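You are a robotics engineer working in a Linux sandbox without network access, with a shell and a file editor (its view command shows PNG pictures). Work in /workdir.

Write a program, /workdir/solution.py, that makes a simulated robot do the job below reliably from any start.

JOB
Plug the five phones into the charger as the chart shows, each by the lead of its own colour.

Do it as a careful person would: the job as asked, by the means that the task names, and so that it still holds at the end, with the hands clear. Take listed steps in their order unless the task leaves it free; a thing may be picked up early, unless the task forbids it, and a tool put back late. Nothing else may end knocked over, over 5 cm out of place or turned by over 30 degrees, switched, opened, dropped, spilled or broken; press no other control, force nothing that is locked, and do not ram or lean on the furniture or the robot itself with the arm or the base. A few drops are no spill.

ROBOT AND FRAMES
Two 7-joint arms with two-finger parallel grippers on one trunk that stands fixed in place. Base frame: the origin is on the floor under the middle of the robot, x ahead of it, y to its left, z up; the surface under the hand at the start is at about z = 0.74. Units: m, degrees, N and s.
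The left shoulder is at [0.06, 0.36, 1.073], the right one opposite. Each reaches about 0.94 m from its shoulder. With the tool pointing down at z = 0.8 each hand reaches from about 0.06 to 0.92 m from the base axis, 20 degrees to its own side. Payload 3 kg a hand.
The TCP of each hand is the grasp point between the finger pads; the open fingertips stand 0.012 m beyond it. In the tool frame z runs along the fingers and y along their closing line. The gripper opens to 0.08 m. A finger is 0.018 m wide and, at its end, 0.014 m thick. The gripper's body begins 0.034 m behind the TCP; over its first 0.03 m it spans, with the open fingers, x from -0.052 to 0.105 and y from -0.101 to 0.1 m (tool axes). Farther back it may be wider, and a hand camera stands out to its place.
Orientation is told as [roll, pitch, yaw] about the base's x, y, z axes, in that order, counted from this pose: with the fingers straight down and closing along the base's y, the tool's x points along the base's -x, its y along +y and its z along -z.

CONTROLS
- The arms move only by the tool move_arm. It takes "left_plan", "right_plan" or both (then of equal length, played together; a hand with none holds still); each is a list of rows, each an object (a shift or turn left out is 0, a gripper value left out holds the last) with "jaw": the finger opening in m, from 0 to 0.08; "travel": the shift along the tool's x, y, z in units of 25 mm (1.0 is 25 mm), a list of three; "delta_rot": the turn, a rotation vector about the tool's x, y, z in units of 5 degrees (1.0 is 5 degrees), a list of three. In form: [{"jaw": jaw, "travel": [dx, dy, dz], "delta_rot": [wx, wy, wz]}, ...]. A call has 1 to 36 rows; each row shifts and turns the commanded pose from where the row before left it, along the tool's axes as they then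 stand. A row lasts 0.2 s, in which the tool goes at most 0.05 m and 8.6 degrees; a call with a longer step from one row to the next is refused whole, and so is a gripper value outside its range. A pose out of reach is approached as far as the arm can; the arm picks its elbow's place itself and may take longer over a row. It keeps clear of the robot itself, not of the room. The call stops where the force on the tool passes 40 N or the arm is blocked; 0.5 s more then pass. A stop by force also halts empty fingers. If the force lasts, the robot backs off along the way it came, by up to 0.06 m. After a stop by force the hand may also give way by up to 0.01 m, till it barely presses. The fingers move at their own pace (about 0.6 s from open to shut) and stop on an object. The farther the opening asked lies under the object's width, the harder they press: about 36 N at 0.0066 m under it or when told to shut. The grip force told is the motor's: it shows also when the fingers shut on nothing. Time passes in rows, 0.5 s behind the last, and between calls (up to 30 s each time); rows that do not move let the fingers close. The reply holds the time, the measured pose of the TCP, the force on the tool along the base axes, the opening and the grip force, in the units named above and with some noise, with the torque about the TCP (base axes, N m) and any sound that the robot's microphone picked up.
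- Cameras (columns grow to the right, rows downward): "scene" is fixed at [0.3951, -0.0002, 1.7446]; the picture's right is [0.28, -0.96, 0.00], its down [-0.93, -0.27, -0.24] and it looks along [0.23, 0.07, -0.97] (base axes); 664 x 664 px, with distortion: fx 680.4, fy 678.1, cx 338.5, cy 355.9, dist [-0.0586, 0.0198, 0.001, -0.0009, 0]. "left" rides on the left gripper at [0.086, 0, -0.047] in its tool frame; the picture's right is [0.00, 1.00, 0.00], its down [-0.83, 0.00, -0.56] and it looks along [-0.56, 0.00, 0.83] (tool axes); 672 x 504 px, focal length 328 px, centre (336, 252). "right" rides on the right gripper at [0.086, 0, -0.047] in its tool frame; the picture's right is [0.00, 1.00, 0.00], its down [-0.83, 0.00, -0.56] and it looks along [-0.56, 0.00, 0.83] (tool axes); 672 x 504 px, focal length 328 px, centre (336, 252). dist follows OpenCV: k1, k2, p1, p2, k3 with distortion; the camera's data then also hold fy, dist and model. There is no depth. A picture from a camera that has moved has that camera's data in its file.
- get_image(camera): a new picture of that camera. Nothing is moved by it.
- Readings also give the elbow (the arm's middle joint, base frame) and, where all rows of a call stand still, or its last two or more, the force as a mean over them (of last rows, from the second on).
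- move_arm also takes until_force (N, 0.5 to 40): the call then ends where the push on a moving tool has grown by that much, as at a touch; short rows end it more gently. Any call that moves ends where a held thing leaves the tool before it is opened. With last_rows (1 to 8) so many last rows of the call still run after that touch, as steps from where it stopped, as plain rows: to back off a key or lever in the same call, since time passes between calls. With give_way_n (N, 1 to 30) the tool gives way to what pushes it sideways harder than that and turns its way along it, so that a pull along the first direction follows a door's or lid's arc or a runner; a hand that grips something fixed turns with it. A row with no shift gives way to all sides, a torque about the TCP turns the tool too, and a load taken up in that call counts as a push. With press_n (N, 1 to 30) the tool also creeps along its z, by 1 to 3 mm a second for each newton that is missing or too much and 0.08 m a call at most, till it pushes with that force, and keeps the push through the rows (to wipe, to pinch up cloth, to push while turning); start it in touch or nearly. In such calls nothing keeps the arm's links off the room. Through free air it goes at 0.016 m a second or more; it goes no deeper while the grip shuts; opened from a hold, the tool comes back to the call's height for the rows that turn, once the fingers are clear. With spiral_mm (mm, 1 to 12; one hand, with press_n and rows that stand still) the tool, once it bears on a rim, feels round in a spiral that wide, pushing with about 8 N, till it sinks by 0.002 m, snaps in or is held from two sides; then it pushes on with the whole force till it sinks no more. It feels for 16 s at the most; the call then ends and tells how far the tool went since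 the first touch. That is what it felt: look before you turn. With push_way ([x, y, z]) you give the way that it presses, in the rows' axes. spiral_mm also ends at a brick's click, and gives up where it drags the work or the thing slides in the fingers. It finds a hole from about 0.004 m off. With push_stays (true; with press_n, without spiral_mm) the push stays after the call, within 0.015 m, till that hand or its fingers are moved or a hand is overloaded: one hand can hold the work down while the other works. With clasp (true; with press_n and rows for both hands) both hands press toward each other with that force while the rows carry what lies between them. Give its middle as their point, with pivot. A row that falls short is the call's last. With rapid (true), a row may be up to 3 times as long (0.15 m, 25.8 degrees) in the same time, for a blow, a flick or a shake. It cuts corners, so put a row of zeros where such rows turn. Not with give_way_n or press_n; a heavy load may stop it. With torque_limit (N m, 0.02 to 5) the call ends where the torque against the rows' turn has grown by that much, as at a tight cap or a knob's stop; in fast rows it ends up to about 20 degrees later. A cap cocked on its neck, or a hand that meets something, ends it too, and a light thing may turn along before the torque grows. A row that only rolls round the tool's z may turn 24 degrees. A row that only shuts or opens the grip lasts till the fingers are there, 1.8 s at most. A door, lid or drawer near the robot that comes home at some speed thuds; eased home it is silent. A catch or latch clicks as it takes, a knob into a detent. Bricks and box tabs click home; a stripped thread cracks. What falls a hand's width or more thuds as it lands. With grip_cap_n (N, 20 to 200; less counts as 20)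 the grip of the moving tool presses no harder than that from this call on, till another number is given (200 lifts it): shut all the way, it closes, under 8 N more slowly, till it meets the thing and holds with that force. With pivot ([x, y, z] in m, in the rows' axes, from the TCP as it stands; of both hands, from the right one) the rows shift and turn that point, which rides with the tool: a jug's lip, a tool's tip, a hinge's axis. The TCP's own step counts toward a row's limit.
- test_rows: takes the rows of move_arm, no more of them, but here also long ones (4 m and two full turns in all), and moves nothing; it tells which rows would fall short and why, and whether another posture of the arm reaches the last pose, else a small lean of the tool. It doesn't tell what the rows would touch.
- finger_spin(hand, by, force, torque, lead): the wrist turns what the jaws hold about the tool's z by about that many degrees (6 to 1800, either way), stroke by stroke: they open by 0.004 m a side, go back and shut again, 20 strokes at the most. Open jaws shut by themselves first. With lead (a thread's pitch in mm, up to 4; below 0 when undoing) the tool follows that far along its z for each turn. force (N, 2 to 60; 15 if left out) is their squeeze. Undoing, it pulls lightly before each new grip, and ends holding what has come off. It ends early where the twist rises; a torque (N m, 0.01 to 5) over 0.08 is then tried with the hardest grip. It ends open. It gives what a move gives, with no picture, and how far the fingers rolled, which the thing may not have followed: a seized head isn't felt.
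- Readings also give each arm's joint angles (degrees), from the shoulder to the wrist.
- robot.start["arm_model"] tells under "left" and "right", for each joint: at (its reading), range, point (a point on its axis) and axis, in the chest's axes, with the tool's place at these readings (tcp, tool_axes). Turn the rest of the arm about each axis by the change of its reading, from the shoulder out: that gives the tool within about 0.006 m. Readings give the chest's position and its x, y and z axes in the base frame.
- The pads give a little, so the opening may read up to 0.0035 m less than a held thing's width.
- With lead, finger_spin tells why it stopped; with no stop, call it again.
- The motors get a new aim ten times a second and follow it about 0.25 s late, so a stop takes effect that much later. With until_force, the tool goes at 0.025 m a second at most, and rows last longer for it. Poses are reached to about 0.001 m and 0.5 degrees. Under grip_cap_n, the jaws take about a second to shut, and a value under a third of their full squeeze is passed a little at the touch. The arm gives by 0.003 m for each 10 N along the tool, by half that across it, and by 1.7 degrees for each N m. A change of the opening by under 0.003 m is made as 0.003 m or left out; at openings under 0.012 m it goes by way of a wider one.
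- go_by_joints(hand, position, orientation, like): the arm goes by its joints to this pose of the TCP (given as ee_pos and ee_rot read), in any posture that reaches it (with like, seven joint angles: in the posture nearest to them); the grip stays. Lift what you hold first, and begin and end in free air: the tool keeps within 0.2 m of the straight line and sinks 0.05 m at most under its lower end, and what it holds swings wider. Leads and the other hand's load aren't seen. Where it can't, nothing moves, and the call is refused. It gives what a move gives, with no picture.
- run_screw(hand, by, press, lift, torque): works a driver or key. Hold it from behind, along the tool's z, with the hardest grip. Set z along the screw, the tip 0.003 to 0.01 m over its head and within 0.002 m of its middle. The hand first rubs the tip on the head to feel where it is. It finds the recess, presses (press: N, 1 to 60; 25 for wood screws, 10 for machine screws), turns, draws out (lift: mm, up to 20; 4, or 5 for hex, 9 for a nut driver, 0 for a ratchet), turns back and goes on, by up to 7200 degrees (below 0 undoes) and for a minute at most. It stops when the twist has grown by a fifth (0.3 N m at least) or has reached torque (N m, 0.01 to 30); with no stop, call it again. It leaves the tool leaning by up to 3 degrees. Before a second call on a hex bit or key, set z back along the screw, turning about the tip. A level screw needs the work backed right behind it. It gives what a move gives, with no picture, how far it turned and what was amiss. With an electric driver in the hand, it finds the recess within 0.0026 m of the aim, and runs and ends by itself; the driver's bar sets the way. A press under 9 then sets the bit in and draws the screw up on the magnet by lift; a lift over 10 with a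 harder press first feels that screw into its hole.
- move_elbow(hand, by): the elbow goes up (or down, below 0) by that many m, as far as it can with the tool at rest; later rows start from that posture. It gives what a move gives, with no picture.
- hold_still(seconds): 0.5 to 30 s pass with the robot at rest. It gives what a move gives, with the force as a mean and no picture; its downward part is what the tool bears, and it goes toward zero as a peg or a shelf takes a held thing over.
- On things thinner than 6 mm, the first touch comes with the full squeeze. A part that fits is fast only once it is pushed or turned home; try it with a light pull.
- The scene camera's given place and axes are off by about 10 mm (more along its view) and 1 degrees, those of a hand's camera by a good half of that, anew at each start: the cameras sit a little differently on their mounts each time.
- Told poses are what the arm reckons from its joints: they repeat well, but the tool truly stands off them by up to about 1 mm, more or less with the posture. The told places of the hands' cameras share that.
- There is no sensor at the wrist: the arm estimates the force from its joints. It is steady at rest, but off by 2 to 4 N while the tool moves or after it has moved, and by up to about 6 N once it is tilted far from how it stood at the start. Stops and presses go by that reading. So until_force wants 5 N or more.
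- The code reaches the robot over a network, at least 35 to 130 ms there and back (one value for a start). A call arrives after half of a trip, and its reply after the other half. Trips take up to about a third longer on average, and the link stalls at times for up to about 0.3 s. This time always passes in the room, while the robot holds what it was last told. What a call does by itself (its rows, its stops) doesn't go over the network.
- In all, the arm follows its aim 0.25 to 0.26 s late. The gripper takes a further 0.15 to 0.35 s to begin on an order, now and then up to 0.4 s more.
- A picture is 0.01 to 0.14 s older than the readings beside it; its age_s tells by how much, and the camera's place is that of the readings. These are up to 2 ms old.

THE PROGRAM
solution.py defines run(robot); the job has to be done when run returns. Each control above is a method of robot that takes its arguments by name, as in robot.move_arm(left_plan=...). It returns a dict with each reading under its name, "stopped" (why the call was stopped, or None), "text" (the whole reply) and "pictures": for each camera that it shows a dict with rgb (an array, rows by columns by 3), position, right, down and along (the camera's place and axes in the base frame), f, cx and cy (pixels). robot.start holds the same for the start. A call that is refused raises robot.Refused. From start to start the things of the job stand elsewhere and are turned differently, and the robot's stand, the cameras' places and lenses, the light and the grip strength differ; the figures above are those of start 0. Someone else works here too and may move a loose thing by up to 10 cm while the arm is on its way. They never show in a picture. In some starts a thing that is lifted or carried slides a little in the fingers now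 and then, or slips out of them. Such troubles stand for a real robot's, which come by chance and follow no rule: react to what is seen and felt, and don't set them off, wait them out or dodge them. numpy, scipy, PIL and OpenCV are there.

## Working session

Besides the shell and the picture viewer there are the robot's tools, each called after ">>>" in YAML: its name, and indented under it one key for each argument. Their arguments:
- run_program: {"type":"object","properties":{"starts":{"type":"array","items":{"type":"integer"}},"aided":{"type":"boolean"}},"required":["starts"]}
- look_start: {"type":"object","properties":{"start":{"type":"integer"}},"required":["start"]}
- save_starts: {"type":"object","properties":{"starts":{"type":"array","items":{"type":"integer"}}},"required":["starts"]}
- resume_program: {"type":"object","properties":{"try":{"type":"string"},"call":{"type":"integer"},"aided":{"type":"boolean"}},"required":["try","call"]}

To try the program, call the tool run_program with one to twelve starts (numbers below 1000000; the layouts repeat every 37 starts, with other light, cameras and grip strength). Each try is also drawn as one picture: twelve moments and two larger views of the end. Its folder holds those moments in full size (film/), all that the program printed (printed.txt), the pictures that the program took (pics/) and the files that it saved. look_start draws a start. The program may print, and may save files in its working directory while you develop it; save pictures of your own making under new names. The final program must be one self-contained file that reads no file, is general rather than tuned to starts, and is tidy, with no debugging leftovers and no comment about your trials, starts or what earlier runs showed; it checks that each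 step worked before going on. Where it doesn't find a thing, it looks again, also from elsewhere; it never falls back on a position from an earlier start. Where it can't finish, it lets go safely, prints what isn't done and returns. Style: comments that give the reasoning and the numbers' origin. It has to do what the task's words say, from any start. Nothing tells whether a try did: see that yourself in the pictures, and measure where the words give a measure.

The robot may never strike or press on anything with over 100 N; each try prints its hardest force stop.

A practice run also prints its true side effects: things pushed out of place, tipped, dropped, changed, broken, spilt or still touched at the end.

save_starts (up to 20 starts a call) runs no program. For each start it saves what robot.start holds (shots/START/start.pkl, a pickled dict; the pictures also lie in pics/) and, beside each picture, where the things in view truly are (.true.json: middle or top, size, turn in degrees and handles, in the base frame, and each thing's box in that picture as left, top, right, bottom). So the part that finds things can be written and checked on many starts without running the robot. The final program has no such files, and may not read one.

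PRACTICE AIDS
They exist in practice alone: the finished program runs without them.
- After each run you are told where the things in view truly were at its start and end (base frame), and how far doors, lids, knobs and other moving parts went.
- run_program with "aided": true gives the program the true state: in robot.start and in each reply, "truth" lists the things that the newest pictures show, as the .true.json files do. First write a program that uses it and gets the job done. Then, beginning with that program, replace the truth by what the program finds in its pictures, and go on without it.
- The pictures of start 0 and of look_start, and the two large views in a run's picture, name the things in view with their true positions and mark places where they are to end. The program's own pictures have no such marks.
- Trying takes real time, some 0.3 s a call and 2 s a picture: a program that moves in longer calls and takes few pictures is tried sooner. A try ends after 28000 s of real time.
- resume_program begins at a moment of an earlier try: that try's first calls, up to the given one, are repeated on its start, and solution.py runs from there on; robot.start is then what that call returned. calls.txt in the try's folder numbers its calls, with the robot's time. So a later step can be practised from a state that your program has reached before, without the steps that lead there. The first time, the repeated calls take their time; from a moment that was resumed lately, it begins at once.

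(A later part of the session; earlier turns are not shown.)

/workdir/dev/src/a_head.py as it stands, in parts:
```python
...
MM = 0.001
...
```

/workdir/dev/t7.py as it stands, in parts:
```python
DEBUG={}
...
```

```bash
cd /workdir; ls; ls dev dev/src runs; for f in dev/src/*.py; do echo "#### $f"; cat $f; done
```

```text
dev
pics
runs
shots
solution.py
start0
v
dev:
base.py
cal.pkl
e1.py
e2.py
e3.py
e4.py
e5.py
geo.py
lib.py
mont.py
src
t1.py
t2.py
t3.py
t4.py
t5.py
t6.py
t7.py
t8.py

dev/src:
a_head.py
b_cam.py
c_pads.py
d_rack.py
f_arm.py

runs:
003_start0
004_start0
005_start0
006_start0
007_start0
008_start0
008_start1
008_start10
008_start16
008_start26
008_start9
009_start0
009_start10
009_start26
#### dev/src/a_head.py
"""Plug five phones into a charger as its chart shows, each by the lead of its own colour.

1. Each hand calibrates its camera on its own finger pads and on the rack's ports.
2. The chart is read by comparing its digits with those on the charger.
3. Plug by plug: survey the table, choose the plug that lies most freely, look at it
   from near, pinch it by its sides, carry it to its port and push till it snaps.
4. All ten ports are looked at again; a plug that has come out is put back.

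Units are metres, degrees and newtons. Sizes of things were measured by triangulation
with the hand cameras; those of the robot are from its description.
"""
import itertools

import cv2
import numpy as np
from scipy import ndimage
from scipy.optimize import least_squares, linear_sum_assignment
from scipy.spatial.transform import Rotation

MM = 0.001
UP = np.array([0.0, 0.0, 1.0])
COLOURS = ("red", "yellow", "green", "blue", "white")
SIDE = {"left": 1, "right": -1}
TABLE_Z = 0.74

#### dev/src/b_cam.py

# ---------------------------------------------------------------- geometry and pictures

def tool_axes(roll=0.0, pitch=0.0, yaw=0.0):
    """The tool's axes (columns) for angles as the robot tells them."""
    turn = Rotation.from_euler("xyz", [roll, pitch, yaw], degrees=True).as_matrix()
    return turn @ np.diag([-1.0, 1.0, -1.0])


def unit(v):
    return v / np.maximum(np.linalg.norm(v, axis=-1, keepdims=True), 1e-12)


def wrap(angle):
    return (angle + 180.0) % 360.0 - 180.0


def grid(*axes):
    """All combinations of the given values, as an array of shape (n1, n2, ..., len(axes))."""
    return np.stack(np.meshgrid(*axes, indexing="ij"), axis=-1)


def lookup(image, uv, outside=0.0):
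    """The image's values at the pixel places uv (any shape, last axis column and row)."""
    flat = np.asarray(uv, np.float32).reshape(-1, 2)
    count = len(flat)
    # OpenCV's maps may not be over 32767 long, so the points are folded into rows.
    flat = np.pad(flat, ((0, -count % 256), (0, 0))).reshape(-1, 256, 2)
    values = cv2.remap(image, flat, None, cv2.INTER_LINEAR,
                       borderMode=cv2.BORDER_CONSTANT, borderValue=(outside,) * 4)
    tail = image.shape[2:]
    return values.reshape((-1,) + tail)[:count].reshape(np.shape(uv)[:-1] + tail)


def blur(image, sigma):
    return cv2.GaussianBlur(image, (0, 0), sigma)


class Frame:
    """A place with axes: x ahead, y to the left, z up when its angles are zero."""

    def __init__(self, origin, yaw=0.0, pitch=0.0, roll=0.0):
        self.origin = np.array(origin, float)
        self.yaw, self.pitch, self.roll = yaw, pitch, roll
        self.axes = Rotation.from_euler("xyz", [roll, pitch, yaw], degrees=True).as_matrix()

    def world(self, local):
        return self.origin + np.asarray(local, float) @ self.axes.T

    def local(self, world):
        return (np.asarray(world, float) - self.origin) @ self.axes


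class View:
    """A hand camera's picture and place. mount is the camera's shift (m) and turn (rad)
    from its told place, in its own axes."""

    def __init__(self, picture, mount):
        self.picture = picture
        told = np.column_stack([picture["right"], picture["down"], picture["along"]])
        self.position = picture["position"] + told @ mount[:3]
        self.axes = told @ Rotation.from_rotvec(mount[3:]).as_matrix()
        self.focal = picture["f"]
        self.centre = np.array([picture["cx"], picture["cy"]])
        self.rgb = picture["rgb"]

    def grey(self):
        return self.rgb.astype(np.float32).mean(axis=2)

    def project(self, points):
        local = (points - self.position) @ self.axes
        return self.centre + self.focal * local[..., :2] / np.maximum(local[..., 2:], MM)

    def sees(self, points, margin=4):
        uv = self.project(points)
        size = np.array(self.rgb.shape[1::-1])
        return np.all((uv >= margin) & (uv < size - margin), axis=-1)

    def on_level(self, uv, z):
        """Where the lines of sight through the pixels uv meet the level z."""
        flat = (np.asarray(uv, float) - self.centre) / self.focal
        rays = flat @ self.axes[:, :2].T + self.axes[:, 2]
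        return self.position + rays * (z - self.position[2]) / np.minimum(rays[..., 2:], -1e-3)


def in_tool_frame(picture):
    """The same picture, with the camera's told place given in the tool's axes."""
    tcp, axes = picture["tcp"], picture["tool_axes"]
    turned = {key: picture[key] @ axes for key in ("right", "down", "along")}
    return dict(picture, position=(picture["position"] - tcp) @ axes, **turned)


def summit(values):
    """The place of the highest value along the last axis, refined by a parabola."""
    k = np.clip(values.argmax(axis=-1), 1, values.shape[-1] - 2)[..., None]
    before, top, after = (np.take_along_axis(values, k + i, -1)[..., 0] for i in (-1, 0, 1))
    bend = np.maximum(2 * top - before - after, 1e-9)
    return k[..., 0] + np.clip((after - before) / (2 * bend), -1, 1)

#### dev/src/c_pads.py

# ---------------------------------------------------------------- finger pads

# The dark side of a pad that faces the camera, in tool axes: it lies half a finger's
# width from the TCP, is PAD_THICK across, and runs from PAD_END back to PAD_ROOT.
PAD_SIDE, PAD_THICK, PAD_END, PAD_ROOT = 9 * MM, 8.4 * MM, 10.3 * MM, -5 * MM


def pad_edges(gap):
    """Points on the pads' dark outline, and the way from dark to pale at each."""
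    points, outward = [], []
    for side in (-1, 1):
        for z in np.linspace(PAD_ROOT, PAD_END - 1.5 * MM, 10):
            points.append([PAD_SIDE, side * (gap / 2 + PAD_THICK), z])
            outward.append([0, side, 0])
        for y in np.linspace(2 * MM, PAD_THICK - MM, 10):
            points.append([PAD_SIDE, side * (gap / 2 + y), PAD_END])
            outward.append([0, 0, 1])
    return np.array(points), np.array(outward, float)


def find_pads(pictures):
    """Find the pads in pictures with different openings, taken against the pale table.

    Returns a first mount (its shift only) and the edges seen, or None."""
    pictures = [in_tool_frame(picture) for picture in pictures]
    # The camera may sit 10 mm beside its told place, and three times that along its view.
    shifts = grid(*[np.arange(-n, n + 1) * s * MM for n, s in ((14, 1), (14, 1), (22, 1.5))])
    shifts = shifts.reshape(-1, 3)
    score = np.zeros(len(shifts))
    for picture in pictures:
        view = View(picture, np.zeros(6))
        light = np.log(blur(view.grey(), 1.5) + 10)
        points, outward = pad_edges(picture["gap"])
        moved = points - (shifts @ view.axes.T)[:, None]
        step = (lookup(light, view.project(moved + MM * outward), np.nan)
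                - lookup(light, view.project(moved - MM * outward), np.nan))
        score += np.clip(np.nan_to_num(step), -0.6, 0.6).mean(axis=1) / len(pictures)
    # A pad is under half as bright as what borders it: a true fit scores nearly 0.6.
    if score.max() < 0.4:
        return None
    mount = np.r_[shifts[score > score.max() - 0.01].mean(axis=0), np.zeros(3)]
    edges = []
    offsets = np.arange(-8, 8.1, 0.5)
    for picture in pictures:
        view = View(picture, mount)
        points, outward = pad_edges(picture["gap"])
        uv = view.project(points)
        along = unit(view.project(points + MM * np.cross(outward, [1, 0, 0])) - uv)
        normal = along[:, ::-1] * [1, -1]
        normal *= np.sign(np.sum(normal * (view.project(points + MM * outward) - uv), 1))[:, None]
        profile = lookup(blur(view.grey(), 0.8), uv[:, None] + offsets[:, None] * normal[:, None])
        found = offsets[0] + 0.5 * summit(np.gradient(profile, axis=1))
        edges.append((picture, points, uv + found[:, None] * normal, normal))
    return mount, edges


def pad_errors(edges, mount):
    """How far (px) the edges seen lie from where this mount puts them."""
    return np.concatenate([np.sum((View(picture, mount).project(points) - uv) * normal, axis=1)
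                           for picture, points, uv, normal in edges])

#### dev/src/d_rack.py

# ---------------------------------------------------------------- the rack

# The rack's frame: origin in the middle of port 3, x into the rack, y to the left.
# Sockets 0 to 4 are the charger's ports 1 to 5, sockets 5 to 9 the phones from the left.
SOCKETS = np.array([[0, y, 0] for y in (60, 30, 0, -30, -60)]
                   + [[0, y, 0] for y in (312, 229, 146, -146, -229)]) * MM
PORT_HEIGHT = 33.8 * MM                     # above the table
PHONE_TOP, CHARGER_TOP = 7.5 * MM, 29 * MM  # above the ports
CHARGER_HALF = 88 * MM
RACK_RIGHT, RACK_LEFT = -268 * MM, 350 * MM


def find_rack(views):
    """The rack's place within a few millimetres, from the pale labels on the five dark
    screens and the dark charger between them. None if that pattern is not in view."""
    cell = 2 * MM
    xs, ys = np.arange(0.45, 1.1, cell), np.arange(-0.75, 0.75, cell)
    x, y = np.moveaxis(grid(np.arange(0, 0.1, cell), np.arange(RACK_RIGHT, RACK_LEFT, cell)), -1, 0)
    aside = np.abs(y[..., None] - SOCKETS[5:, 1]).min(axis=-1)
    # A label is 44 by 32 mm and begins 20 mm from the phone's port.
    label = (aside < 0.020) & (abs(x - 0.036) < 0.014)
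    screen = (aside < 0.026) & ((abs(x - 0.072) < 0.016) | (abs(x - 0.013) < 0.004))
    dark = screen | ((abs(y) < 0.05) & (abs(x - 0.08) < 0.015))
    pattern = (label / label.sum() - dark / dark.sum()).astype(np.float32)
    level = TABLE_Z + PORT_HEIGHT + PHONE_TOP
    best = (0.0, None)
    for yaw in np.arange(-15, 15.1, 1.0):
        turned = Frame([0, 0, level], yaw)
        points = turned.world(grid(xs, ys, [0.0])[:, :, 0])
        total, count = 0.0, 0
        for view in views:
            light = np.log(view.grey() + 10)
            light = np.clip(light - np.median(light), -0.8, 0.2) + 0.3
            total = total + lookup(light, view.project(points))
            count = count + view.sees(points)
        mean = (total / np.maximum(count, 1)).astype(np.float32)
        _, score, _, (col, row) = cv2.minMaxLoc(cv2.matchTemplate(mean, pattern, cv2.TM_CCORR))
        if score > best[0]:
            origin = turned.world([xs[row], ys[col] - RACK_RIGHT, -PHONE_TOP])
            best = (score, Frame(origin, yaw))
    # The whole pattern scores about 0.8; shifted by one phone it scores under 0.5.
    print("rack score", best[0])
    return best[1] if best[0] > 0.5 else None


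def find_socket(view, rack, socket, reach):
    """The pixel of a socket's middle, looked for within reach of its expected place."""
    cell = 0.2 * MM
    on_charger = socket < 5
    # Every socket is a dark opening with a pale rim 0.7 mm wide.
    half = np.array([2.95, 6.7] if on_charger else [2.0, 4.8]) * MM
    nz, ny = np.ceil((half + 1.8 * MM) / cell).astype(int)
    cells = np.abs(grid(np.arange(-nz, nz + 1), np.arange(-ny, ny + 1))) * cell
    outside = (cells - half).max(axis=-1)
    rim = (outside > 0) & (outside < 0.7 * MM)
    dark = (outside < -0.2 * MM) & (outside > -1.2 * MM)
    if on_charger:
        dark |= (outside > 0.9 * MM) & (outside < 1.8 * MM)
    pattern = (rim / rim.sum() - dark / dark.sum()).astype(np.float32)
    more = int(reach / cell)
    zs, ys = (np.arange(-n - more, n + more + 1) * cell for n in (nz, ny))
    points = rack.world(SOCKETS[socket] + grid(zs, ys, [0.0])[:, :, 0, ::-1])
    uv = view.project(points)
    if not view.sees(points).all() or behind_fingers(view, points[::8, ::8]).any():
        return None
    patch = np.log(lookup(view.grey(), uv) + 20)
    score = blur(cv2.matchTemplate(patch, pattern, cv2.TM_CCORR), 1.0)
    row, col = np.unravel_index(score.argmax(), score.shape)
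    if score[row, col] < 0.05 or not (0 < row < 2 * more and 0 < col < 2 * more):
        return None
    dz, dy = ((summit(line) - more) * cell for line in (score[:, col], score[row]))
    return view.project(rack.world(SOCKETS[socket] + [0, dy, dz]))


def behind_fingers(view, points):
    """Which points the fingers hide from the camera."""
    tcp, axes, gap = (view.picture[key] for key in ("tcp", "tool_axes", "gap"))
    eye, ends = (view.position - tcp) @ axes, (points - tcp) @ axes
    hidden = np.zeros(points.shape[:-1], bool)
    for x in (PAD_SIDE, -PAD_SIDE):
        share = (x - eye[0]) / np.minimum(ends[..., 0] - eye[0], -1e-6)
        _, y, z = np.moveaxis(eye + share[..., None] * (ends - eye), -1, 0)
        # A finger is 14 mm thick at its end and thickens outward behind the pad.
        outer = gap / 2 + 15 * MM + 1.2 * np.maximum(-z - 4 * MM, 0)
        hidden |= (share < 1) & (z < PAD_END + MM) & (abs(y) > gap / 2 - MM) & (abs(y) < outer)
    return hidden


def fit_rack(pictures, edges, mount, rack):
    """Fit the camera's mount and the rack's place to the sockets and the pads together.

    Returns mount, rack and the number of sightings that agree with them."""
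    def unpack(p):
        return p[:6], Frame(p[6:9], p[9])

    def errors(p, seen):
        mount, rack = unpack(p)
        views = [View(picture, mount) for picture in pictures]
        off = [views[i].project(rack.world(SOCKETS[socket])) - uv for i, socket, uv in seen]
        # The pads' 80 points tell about as much as 10 free ones; the rest are weak priors.
        return np.r_[np.ravel(off), 0.35 * pad_errors(edges, mount), mount[3:] / 0.02,
                     (rack.origin[2] - TABLE_Z - PORT_HEIGHT) / (2 * MM)]

    p = np.r_[mount, rack.origin, rack.yaw]
    for reach in (7 * MM, 3 * MM, 2 * MM):
        mount, rack = unpack(p)
        seen = []
        for i, picture in enumerate(pictures):
            view = View(picture, mount)
            for socket in range(len(SOCKETS)):
                sight = rack.world(SOCKETS[socket]) - view.position
                # Farther off or more aslant, a rim is thinner than a pixel.
                if np.linalg.norm(sight) < 0.27 and unit(sight) @ rack.axes[:, 0] > 0.55:
                    uv = find_socket(view, rack, socket, reach)
                    if uv is not None:
                        seen.append((i, socket, uv))
        if len(seen) < 6:
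            return mount, rack, 0
        scale = np.r_[[0.01] * 9, 1.0]
        p = least_squares(errors, p, args=(seen,), loss="soft_l1", f_scale=0.7, x_scale=scale).x
    off = np.linalg.norm(errors(p, seen)[:2 * len(seen)].reshape(-1, 2), axis=1)
    DEBUG.update(seen=seen, off=off)
    return *unpack(p), int(np.sum(off < 2.0))

#### dev/src/f_arm.py

# ---------------------------------------------------------------- the arms

OPEN = 0.08
WRIST_LENGTH = 0.207   # from the TCP back to the wrist's last bend
WRIST_REACH = 0.797    # farthest that point gets from the shoulder with the elbow still bent


class Arm:
    """One arm, with its camera's mount and the rack's place as this arm reckons it."""

    def __init__(self, robot, hand):
        self.robot, self.hand, self.side = robot, hand, SIDE[hand]
        self.reply = robot.start
        self.shoulder = np.array(robot.start["chest position"]) + np.array(
            robot.start["arm_model"][hand]["point"][0]) @ np.array(robot.start["chest axes"])
        self.mount = np.zeros(6)
        self.pad_edges = None
        self.rack = None
        self.parked = False

    @property
    def tcp(self):
        return np.array(self.reply[self.hand + "_ee_pos"])

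    @property
    def axes(self):
        return tool_axes(*self.reply[self.hand + "_ee_rot"])

    @property
    def gap(self):
        return self.reply[self.hand + "_finger_gap"]

    @property
    def force(self):
        return np.array(self.reply[self.hand + "_wrist_force"])

    def spare_reach(self, tcp, axes):
        """How much farther than this pose the arm could stretch."""
        wrist = tcp - WRIST_LENGTH * axes[:, 2]
        return WRIST_REACH - np.linalg.norm(wrist - self.shoulder, axis=-1)

    def play(self, rows, **options):
        """Play rows; returns why the arm stopped early, or None."""
        self.parked = False
        for first in range(0, len(rows), 36):
            self.reply = self.robot.move_arm(**{self.hand + "_plan": rows[first:first + 36]}, **options)
            if self.reply["stopped"]:
                break
        return self.reply["stopped"]

    def move(self, *poses, step=0.04, jaw=None, rest=1, **options):
        """Go through the poses (tcp, axes) in straight lines, starting from the measured one."""
        tcp, axes = self.tcp, self.axes
        rows = []
        for goal, goal_axes in poses:
            turn = Rotation.from_matrix(axes.T @ goal_axes).as_rotvec(degrees=True)
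            count = int(max(np.linalg.norm(goal - tcp) / step, np.linalg.norm(turn) / 7.5)) + 1
            for i in range(count):
                now = axes @ Rotation.from_rotvec(turn * i / count, degrees=True).as_matrix()
                rows.append({"travel": ((goal - tcp) @ now / count / 0.025).tolist(),
                             "delta_rot": (turn / count / 5).tolist()})
            tcp, axes = goal, goal_axes
        if jaw is not None:
            rows[0]["jaw"] = float(jaw)
        return self.play(rows + [{}] * rest, **options)

    def place(self, tcp, axes, within=0.6 * MM, **options):
        """Move to a pose and correct what the arm fell short of it."""
        for _ in range(3):
            stopped = self.move((tcp, axes), **options)
            if stopped or np.linalg.norm(self.tcp - tcp) < within:
                break
        return stopped

    def grip(self, opening):
        self.play([{"jaw": float(opening)}])

    def picture(self):
        picture = self.robot.get_image(camera=self.hand)["pictures"][self.hand]
        return dict(picture, tcp=self.tcp, tool_axes=self.axes, gap=self.gap)

    def look(self):
        return View(self.picture(), self.mount)

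    def park(self):
        """Out of the other arm's way: high, and before its own shoulder."""
        if not self.parked:
            above = np.r_[self.tcp[:2], max(self.tcp[2], 0.88)]
            self.move((above, self.axes), (np.array([0.45, 0.42 * self.side, 1.0]), tool_axes()), rest=0)
            self.parked = True
```

```bash
cd /workdir; cat dev/lib.py; echo ------; cat dev/e5.py; echo -----; cat dev/mont.py; echo ----; cat dev/t8.py
```

```text
import glob,pickle,sys,os
sys.path.insert(0,'/workdir/dev')
from mont import mont
for _f in sorted(glob.glob('/workdir/dev/src/*.py')): exec(compile(open(_f).read(),_f,'exec'))
np.set_printoptions(precision=4,suppress=True,linewidth=160)
def oldlog(d):
    out={}
    for tag,h,r,l in pickle.load(open(d+'/log.pkl','rb')):
        p=dict(r['pictures'][h],tcp=np.array(l[h+'_ee_pos']),tool_axes=tool_axes(*l[h+'_ee_rot']),gap=l[h+'_finger_gap'],truth=r.get('truth'))
        out.setdefault(h,{}).setdefault(tag,[]).append(p)
    return out
------
import pickle
DEBUG={}
def run(robot):
    arms=[Arm(robot,h) for h in SIDE]; out={}
    for a in arms: a.park()
    views=[]
    for a in arms:
        o=out[a.hand]={}
        a.move((np.array([0.46,0.2*a.side,0.90]),tool_axes(0,22,0)),jaw=0,rest=3); p=[a.picture()]
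        a.play([{'jaw':OPEN},{},{}]); p.append(a.picture()); o['pads']=p
        a.mount,a.pad_edges=find_pads(p)
        a.move((np.array([0.58,0.10*a.side,0.99]),tool_axes(0,-10,0)),rest=2); views.append(a.look()); o['rack']=views[-1].picture
        a.park()
    rack=find_rack(views); print(rack.origin,rack.yaw)
    for a in arms:
        o=out[a.hand]; o['cal']=[]
        for x,y,z,ro,pi,ya in [(-0.10,0.10,0.10,0,-10,0),(-0.05,0.23,0.05,0,-10,0),(-0.05,0.13,0.05,0,-10,0),(-0.05,0.02,0.05,0,-10,0),(-0.10,0.04,0.05,0,-20,0),
                               (-0.06,0.10,0.08,0,-10,30),(-0.06,0.06,0.08,0,-10,-30),(-0.03,0.10,0.08,0,10,0),(-0.06,0.10,0.09,0,-35,0),(-0.06,0.10,0.09,20,-10,0),(-0.06,0.10,0.09,-20,-10,0)]:
            p=rack.world([x,y*a.side,z]); R=tool_axes(ro,pi,ya+rack.yaw)
            while a.spare_reach(p,R)<0.01: p[1]+=0.01*a.side
            a.move((p,R),rest=2); o['cal'].append(a.picture())
        a.park()
    pickle.dump(out,open('log.pkl','wb'))
-----
import sys,cv2,numpy as np
def mont(ims,cols,out,scale=1):
    ims=[cv2.resize(i,None,fx=scale,fy=scale,interpolation=cv2.INTER_AREA if scale<1 else cv2.INTER_CUBIC) if scale!=1 else i for i in ims]
    H=max(i.shape[0] for i in ims);W=max(i.shape[1] for i in ims)
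    ims=[cv2.copyMakeBorder(i,0,H-i.shape[0],0,W-i.shape[1],0) for i in ims]
    while len(ims)%cols: ims.append(np.zeros_like(ims[0]))
    cv2.imwrite(out,np.vstack([np.hstack(ims[i:i+cols]) for i in range(0,len(ims),cols)]))
if __name__=='__main__':
    mont([cv2.imread(f) for f in sys.argv[4:]],int(sys.argv[2]),sys.argv[1],float(sys.argv[3]))
----
exec(open('dev/lib.py').read())
D=pickle.load(open('dev/cal.pkl','rb'))
def res(p,show=False):
    S=SOCKETS.copy(); S[5:,1]+=p[0:5]*MM; S[5:,0]+=p[5]*MM; S[5:,2]+=p[6]*MM; S[:5,1]*=1+p[7]/100
    r=[]
    for k,(pics,e,m,o,yaw,seen) in enumerate(D):
        q=p[14+10*k:24+10*k]; m=m+q[:6]*MM; R=Frame(o+q[6:9]*MM,yaw+q[9]/10)
        def V(x):
            v=View(x,m); v.focal=v.focal*(1+p[13]/100); return v
        vs=[V(x) for x in pics]
        a=np.ravel([vs[i].project(R.world(S[s]))-uv for i,s,uv in seen])
        b=[]
        for pic,P,uv,n in e:
            P=P.copy(); sd=np.sign(P[:,1]); tip=P[:,2]>PAD_END-1e-6
            P[:,0]+=p[8]*MM; P[tip,2]+=p[9]*MM; P[~tip,1]+=sd[~tip]*(p[10]+p[11]*P[~tip,2]*100)*MM
            P[:,1]+=sd*p[12]*MM*(pic['gap']>0.04)
            b.append(np.sum((V(pic).project(P)-uv)*n,1))
        b=np.concatenate(b)
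        r+=[a,0.35*b]
        if show: print(R.origin,round(R.yaw,2),np.median(abs(a)).round(2),np.median(abs(b)).round(2),[round(x['gap'],4) for x,_,_,_ in e])
    return np.concatenate(r+[p[[7,12,13]]*W])
for W in (np.array([100,100,100]),np.array([100,100,0])):
    s=least_squares(res,np.zeros(14+10*len(D)),loss='soft_l1',f_scale=0.7)
    print(s.x[:14].round(2),s.cost); res(s.x,True)
```

```bash
cd /workdir; ls shots/0 shots/0/pics; ls runs/008_start10 runs/008_start10/pics | head -60; cat dev/e4.py; cat shots/10/pics/*left*.true.json | head -c 3000
```

```text
shots/0:
pics
start.pkl

shots/0/pics:
000_left.json
000_left.png
000_left.true.json
000_right.json
000_right.png
000_right.true.json
000_scene.json
000_scene.png
000_scene.true.json
runs/008_start10:
calls.txt
film
film.png
log.pkl
pics
printed.txt
solution.py

runs/008_start10/pics:
000_left.json
000_left.png
000_right.json
000_right.png
000_scene.json
000_scene.png
006_left.json
006_left.png
008_left.json
008_left.png
012_left.json
012_left.png
015_left.json
015_left.png
020_right.json
020_right.png
023_right.json
023_right.png
026_right.json
026_right.png
030_right.json
030_right.png
def run(robot):
    g=Rig(robot)
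    for h,s in (('left',1),('right',-1)):
        g.go(h,[0.45,s*0.42,1.02],ori(),say=0)
    for h,s in (('left',1),('right',-1)):
        g.go(h,[0.47,s*0.2,0.90],ori(0,20,0),say=0,jaw=0.0); g.last=robot.move_arm(**{h+'_plan':[{}]*4}); g.pic(h,'closed')
        g.last=robot.move_arm(**{h+'_plan':[{'jaw':0.08},{},{}]}); g.pic(h,'open')
        g.go(h,[0.58,s*0.14,0.98],ori(0,-10,0),say=0); g.last=robot.move_arm(**{h+'_plan':[{}]*2}); g.pic(h,'rack')
        g.go(h,[0.62,s*0.14,0.95],ori(0,5,0),say=0); g.last=robot.move_arm(**{h+'_plan':[{}]*2}); g.pic(h,'survey')
        g.go(h,[0.45,s*0.42,1.02],ori(),say=0)
    g.dump()
{"time_s": 0.0, "things": [{"name": "red charging lead", "centre": [0.526, 0.146, 0.742], "corners": [[0.437, 0.153, 0.742], [0.447, 0.108, 0.742], [0.638, 0.136, 0.744], [0.627, 0.2, 0.744]], "top_z": 0.744, "box": [371, 73, 442, 257]}, {"name": "red small plug", "centre": [0.649, 0.204, 0.744], "size": [0.013, 0.008, 0.028], "yaw": -78.0, "tilt": 90, "foot_top_z": [0.74, 0.748], "box": [435, 248, 447, 273]}, {"name": "red large plug", "centre": [0.662, 0.141, 0.744], "size": [0.017, 0.009, 0.033], "yaw": -78.0, "tilt": 90, "foot_top_z": [0.74, 0.749], "box": [384, 256, 399, 282]}, {"name": "yellow charging lead", "centre": [0.446, -0.045, 0.742], "corners": [[0.36, -0.056, 0.74], [0.546, -0.096, 0.744], [0.56, -0.033, 0.744], [0.364, -0.011, 0.74]], "top_z": 0.744, "box": [172, 0, 258, 201]}, {"name": "yellow small plug", "centre": [0.581, -0.037, 0.744], "size": [0.013, 0.008, 0.028], "yaw": -100.0, "tilt": 90, "foot_top_z": [0.74, 0.748], "box": [242, 199, 254, 228]}, {"name": "yellow large plug", "centre": [0.57, -0.1, 0.744], "size": [0.017, 0.009, 0.033], "yaw": -100.0, "tilt": 90, "foot_top_z": [0.74, 0.749], "box": [182, 189, 200, 223]}, {"name":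 "green charging lead", "centre": [0.491, -0.146, 0.742], "corners": [[0.408, -0.127, 0.742], [0.412, -0.176, 0.742], [0.592, -0.167, 0.744], [0.606, -0.109, 0.744]], "top_z": 0.744, "box": [60, 29, 193, 235]}, {"name": "green small plug", "centre": [0.628, -0.107, 0.744], "size": [0.013, 0.008, 0.028], "yaw": -83.0, "tilt": 90, "foot_top_z": [0.74, 0.748], "box": [189, 233, 205, 260]}, {"name": "green large plug", "centre": [0.617, -0.166, 0.744], "size": [0.017, 0.009, 0.033], "yaw": -88.0, "tilt": 90, "foot_top_z": [0.74, 0.749], "box": [135, 226, 157, 254]}, {"name": "blue charging lead", "centre": [0.558, -0.193, 0.745], "corners": [[0.474, -0.215, 0.742], [0.493, -0.246, 0.742], [0.668, -0.187, 0.744], [0.616, -0.108, 0.753]], "top_z": 0.754, "box": [30, 118, 192, 275]}, {"name": "blue small plug", "centre": [0.626, -0.089, 0.75], "size": [0.013, 0.008, 0.028], "yaw": -26.0, "tilt": 84, "foot_top_z": [0.745, 0.756], "box": [191, 243, 223, 259]}, {"name": "blue large plug", "centre": [0.693, -0.186, 0.744], "size": [0.017, 0.009, 0.033], "yaw": -88.0, "tilt": 90, "foot_top_z": [0.74, 0.749], "box": [140, 273, 160, 299]}, {"name": "white charging lead", "centre": [0.585, -0.292, 0.743], "corners": [[0.501, -0.259, 0.746], [0.66, -0.378, 0.744], [0.692, -0.324, 0.744], [0.525, -0.223, 0.743]], "top_z": 0.746, "box": [0, 147, 77, 289]}, {"name": "white small plug", "centre": [0.678, -0.391, 0.744], "size": [0.013, 0.008, 0.028], "yaw": -123.0, "tilt": 90, "foot_top_z": [0.74, 0.748], "box": [0, 273, 4, 286]}, {"name": "white large plug", "centre": [0.713, -0.337, 0.744], "size": [0.017, 0.009, 0.033], "yaw": -121.0, "tilt": 90, "foot_top_z": [0.74, 0.749], "box": [40, 287, 58, 309]}]}
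```

View /workdir/start0/pics/000_scene.png

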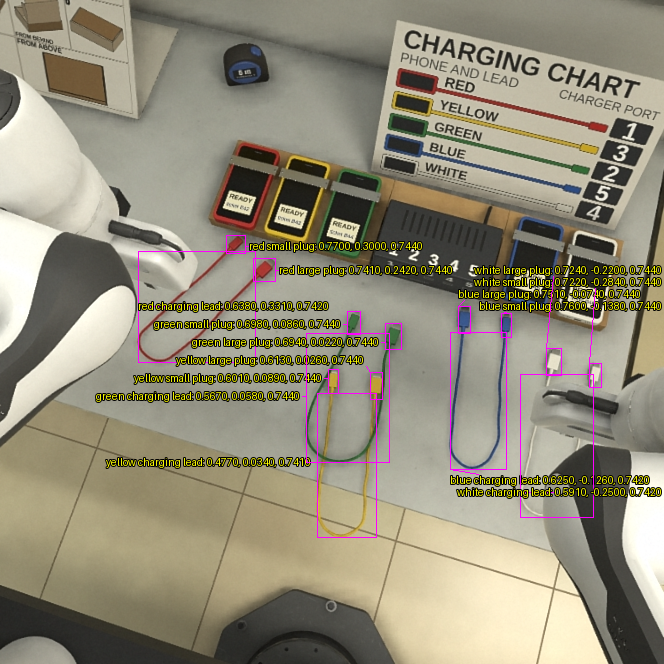

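```bash
cd /workdir; python3 - <<'E'
import re
p='dev/src/d_rack.py'; s=open(p).read()
s=s.replace("(312, 229, 146, -146, -229)","(313, 229, 145, -145, -229)").replace("-268 * MM, 350 * MM","-270 * MM, 354 * MM")
s=s.replace('    print("rack score", best[0])\n','').replace("    DEBUG.update(seen=seen, off=off)\n","")
open(p,'w').write(s)
p='dev/src/c_pads.py'; s=open(p).read()
s=s.replace("9 * MM, 8.4 * MM, 10.3 * MM, -5 * MM","10.6 * MM, 8.05 * MM, 8.75 * MM, -5 * MM")
open(p,'w').write(s)
E
python3 dev/mont.py v/a.png 2 1 runs/008_start10/pics/012_left.png runs/008_start10/pics/015_left.png runs/008_start10/pics/026_right.png runs/008_start10/pics/030_right.png; cat dev/t7.py
```

```text
DEBUG={}
exec(open('dev/lib.py').read())
data=[];ims=[]
for d in sorted(glob.glob('runs/009*')):
    L=pickle.load(open(d+'/log.pkl','rb'))
    pads={h:find_pads(L[h]['pads']) for h in L}
    r0=find_rack([View(L[h]['rack'],pads[h][0]) for h in L])
    for h in L:
        for n in (5,11):
            m,r,k=fit_rack(L[h]['cal'][:n],pads[h][1],pads[h][0],r0)
            print(d,h,n,m,r.origin,round(r.yaw,2),k,len(DEBUG['seen']),np.median(DEBUG['off']).round(2))
        data.append((L[h]['cal'],pads[h][1],m,r,[s for s,o in zip(DEBUG['seen'],DEBUG['off']) if o<4]))
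        for i in (1,3):
            v=View(L[h]['cal'][i],m); s=3 if i==3 else (6 if h=='left' else 9)
            ims.append(lookup(v.rgb,v.project(r.world(SOCKETS[s]+grid(np.arange(6,-6,-.05)*MM,np.arange(10,-10,-.05)*MM,[0.])[:,:,0,::-1])))[...,::-1]*2)
mont(ims,4,'v/a.png')
pickle.dump([(c,e,m,r.origin,r.yaw,s) for c,e,m,r,s in data],open('dev/cal.pkl','wb'))
```

View /workdir/v/a.png

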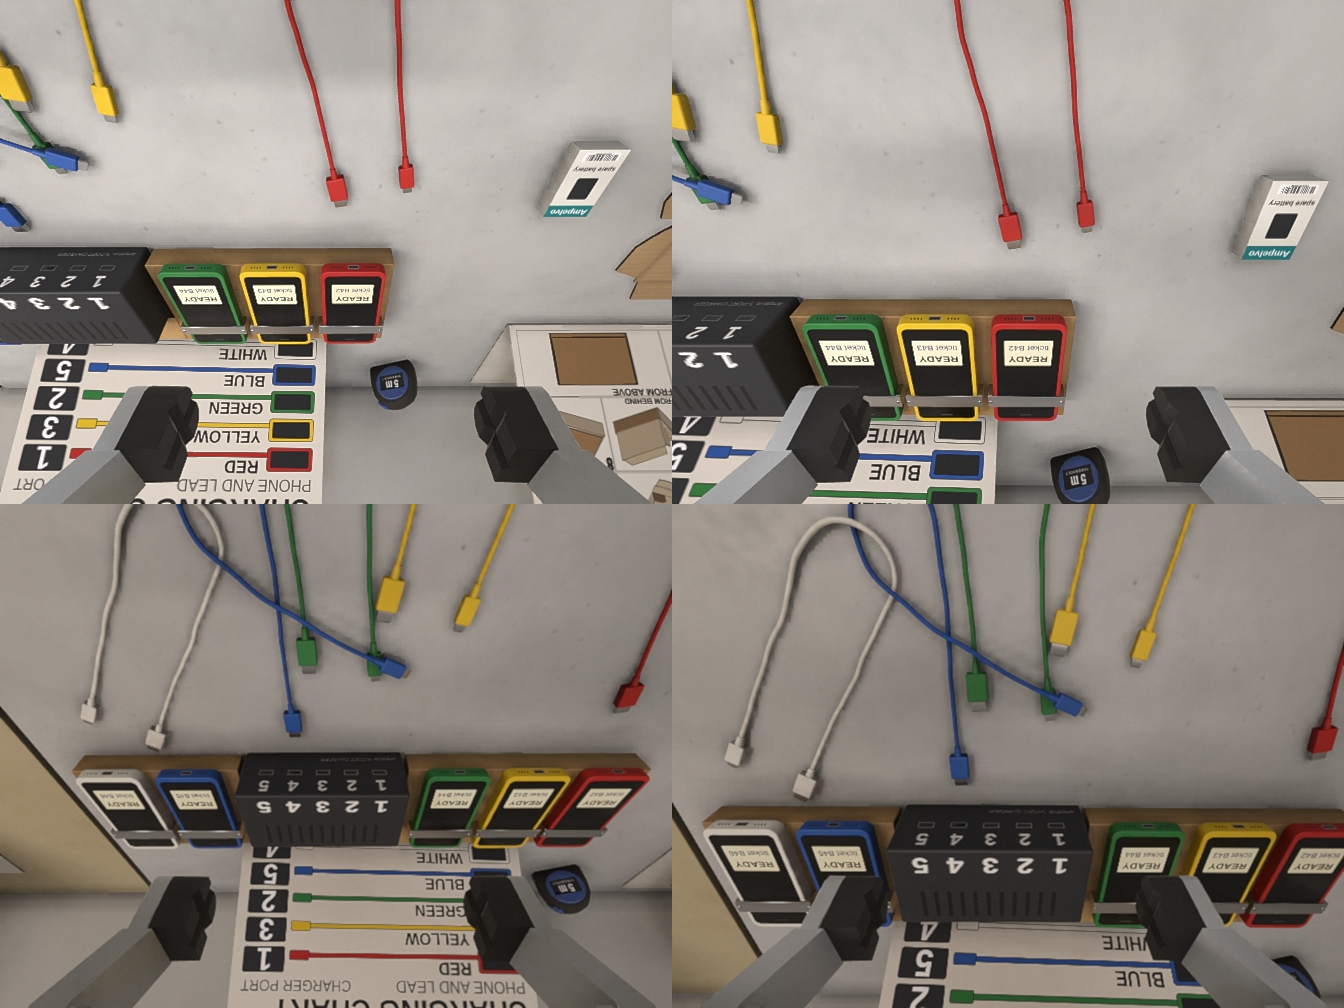

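```bash
cd /workdir; ls runs/00[4-7]_start0/pics/*.png | xargs -n1 | awk -F/ '{printf "%s/%s ", $2,$4}'; echo; sed -n 1,60p dev/e3.py; cat dev/base.py | head -70
```

```text
004_start0/000_left.png 004_start0/000_right.png 004_start0/000_scene.png 004_start0/003_right.png 004_start0/011_right.png 004_start0/015_right.png 004_start0/016_scene.png 004_start0/018_right.png 004_start0/025_right.png 004_start0/026_scene.png 004_start0/036_right.png 004_start0/037_scene.png 004_start0/040_right.png 004_start0/041_scene.png 004_start0/044_right.png 004_start0/045_scene.png 005_start0/000_left.png 005_start0/000_right.png 005_start0/000_scene.png 005_start0/001_scene.png 005_start0/045_scene.png 005_start0/052_scene.png 005_start0/060_scene.png 005_start0/078_right.png 005_start0/079_scene.png 005_start0/080_scene.png 005_start0/083_right.png 005_start0/088_right.png 005_start0/089_scene.png 005_start0/090_scene.png 006_start0/048_scene.png 006_start0/051_scene.png 006_start0/082_right.png 006_start0/083_scene.png 006_start0/084_scene.png 006_start0/087_right.png 006_start0/094_right.png 006_start0/095_scene.png 006_start0/096_scene.png 006_start0/097_scene.png 006_start0/106_right.png 006_start0/117_scene.png 006_start0/118_right.png 006_start0/123_scene.png 007_start0/049_scene.png 007_start0/052_scene.png 007_start0/063_scene.png 007_start0/069_scene.png 007_start0/075_scene.png 007_start0/078_scene.png 007_start0/092_scene.png 007_start0/093_scene.png 007_start0/101_scene.png 007_start0/102_scene.png 007_start0/109_scene.png 007_start0/110_scene.png 007_start0/115_scene.png 007_start0/116_scene.png 
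P=-10
def pick(g,h,name,off):
    t=g.truth(name)
    c=np.array(t['centre']); yaw=t['yaw']+90; d=np.array([np.cos(np.radians(yaw)),np.sin(np.radians(yaw)),0])
    R=ori(0,P,yaw); p=c-off*d
    g.go(h,[p[0],p[1],0.82],R,jaw=0.03,say=0)
    g.go(h,[p[0],p[1],0.7552],R,step=0.015)
    g.jaw(h,0.0)
    g.go(h,[p[0],p[1],0.82],R,step=0.02,say=0)


def spiral(g,h,n=18,w=4):
    R=g.pose(h)[1]; t=g.last['clock']
    g.last=g.r.move_arm(**{h+'_plan':[{}]*3},press_n=n,spiral_mm=w,push_way=(R.T@[1,0,0]).tolist()); g.say(h); g.txt(); print('   took',g.last['clock']-t)
def run(robot):
    robot.start=robot.move_arm(right_plan=[{}])
    g=Rig(robot); h='right'; R=ori(0,P,0)
    zz=0.7845; x=0.768
    g.go(h,[x-0.02,-0.04,0.84],R,step=0.02,say=0)
    pick(g,h,'blue small plug',0.008); y=-0.1507; zz=0.7852
    g.go(h,[x-0.02,y,0.82],R,step=0.02,say=0)
    for dy,dz in [(0,0),(0,0.003),(0.002,-0.002)]:
        print('---',dy,dz)
        g.go(h,[x-0.010,y+dy,zz+dz],R,step=0.01,say=0)
        g.go(h,[x-0.010,y+dy,zz+dz],R,step=0.01)
        spiral(g,h); g.truth('blue small plug')
        if dy==0: g.rel(h,[-0.02,0,0],step=0.002)
    g.jaw(h,0.02); g.rel(h,[0,0,0.04],step=0.01)
    pick(g,h,'blue large plug',0.011); y=-0.0662; zz=0.7845; x-=0.002
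    g.go(h,[x-0.03,y,0.82],R,step=0.02,say=0)
    g.go(h,[x-0.03,y,zz],R,step=0.01,say=0)
    for dy,dz in [(0,0),(0,0.003),(-0.002,-0.002)]:
        print('---',dy,dz)
        g.go(h,[x-0.022,y+dy,zz+dz],R,step=0.01,say=0)
        g.go(h,[x-0.022,y+dy,zz+dz],R,step=0.01,say=0)
        g.go(h,[x-0.012,y+dy,zz+dz],R,step=0.002)
        spiral(g,h); g.truth('blue large plug'); g.truth('white large plug')
        if dy==0: g.rel(h,[-0.025,0,0],step=0.002)
    g.rel(h,[0,-0.001,0],jaw=0.019); g.still(h)
    g.rel(h,[0,0,0.015],step=0.002); g.rel(h,[0,0,0.03],step=0.01)
    g.truth('blue large plug'); g.truth('white large plug')
import numpy as np, cv2, pickle, os, time
from scipy.spatial.transform import Rotation as Rot
DOWN=np.diag([-1.,1.,-1.])
def ori(roll=0,pitch=0,yaw=0):
    return Rot.from_euler('xyz',[roll,pitch,yaw],degrees=True).as_matrix()@DOWN
class Rig:
    def __init__(s,robot):
        s.r=robot; s.last=robot.start; s.n=0; s.log=[]
        s.cmd={h:s.pose(h) for h in ('left','right')}
    def pose(s,h):
        return np.array(s.last[h+'_ee_pos']),ori(*s.last[h+'_ee_rot'])
    def rows(s,h,p,R,step=0.04,rot=7,jaw=None,start=None):
        p0,R0=start or s.pose(h)
        rv=Rot.from_matrix(R0.T@R).as_rotvec()
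        n=int(max(1,np.ceil(np.linalg.norm(p-p0)/step),np.ceil(np.degrees(np.linalg.norm(rv))/rot)))
        out=[]
        for i in range(n):
            Ri=R0@Rot.from_rotvec(rv*i/n).as_matrix()
            row={'travel':(Ri.T@(p-p0)/n/0.025).tolist(),'delta_rot':(np.degrees(rv)/n/5).tolist()}
            if jaw is not None: row['jaw']=jaw
            out.append(row)
        return out
    def go(s,h,p,R,step=0.04,rot=7,jaw=None,say=True,**kw):
        p=np.array(p,float)
        rows=s.rows(h,p,R,step,rot,jaw,start=None); p0=s.cmd[h][0]
        for i in range(0,len(rows),36):
            s.last=s.r.move_arm(**{h+'_plan':rows[i:i+36]},**kw)
            if s.last['stopped']: break
        st=s.last['stopped']
        if not st: s.cmd[h]=(p,R)
        elif 'line' in st:
            d=(p-p0)/np.linalg.norm(p-p0); s.cmd[h]=(p0+d*((s.pose(h)[0]-p0)@d),R)
        else: s.cmd[h]=s.pose(h)
        if say: s.say(h,p)
        return s.last
    def rel(s,h,d,step=0.001,**kw):
        p,R=s.pose(h); return s.go(h,p+d,R,step=step,**kw)
    def say(s,h,p=None):
        l=s.last
        print(h,'want',None if p is None else np.round(p,4),'at',l[h+'_ee_pos'],l[h+'_ee_rot'],'F',l[h+'_wrist_force'],'gap',l[h+'_finger_gap'],l[h+'_grasp_force'],(l['stopped'] or '')[30:70],[x for x in l['text'].split('\n') if 'heard' in x])
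    def jaw(s,h,j,**kw):
        s.last=s.r.move_arm(**{h+'_plan':[{'jaw':j}]},**kw); s.say(h); return s.last
    def pic(s,cam,tag=''):
        r=s.r.get_image(camera=cam); s.log.append((tag,cam,r,{k:v for k,v in s.last.items() if k!='pictures'}))
        return r['pictures'][cam]
    def dump(s,name='log.pkl'):
        pickle.dump(s.log,open(name,'wb'))
    def truth(s,name,cam='scene'):
        r=s.r.get_image(camera=cam)
        for t in r['truth']:
            if t['name']==name:
                print('  truth',{k:v for k,v in t.items() if k not in('box','size')}); return t
    def still(s,h,n=2):
        s.last=s.r.move_arm(**{h+'_plan':[{}]*n}); s.say(h)
    def txt(s):
        print('   |',[l for l in s.last['text'].split('\n') if not l.startswith(('left_','right_','chest','clock')) and 'joints allow' not in l])
```

```bash
cd /workdir; python3 dev/mont.py v/a.png 2 1 runs/004_start0/pics/011_right.png runs/004_start0/pics/015_right.png runs/004_start0/pics/018_right.png runs/004_start0/pics/025_right.png runs/006_start0/pics/087_right.png runs/006_start0/pics/094_right.png
```

```text
(no output)
```

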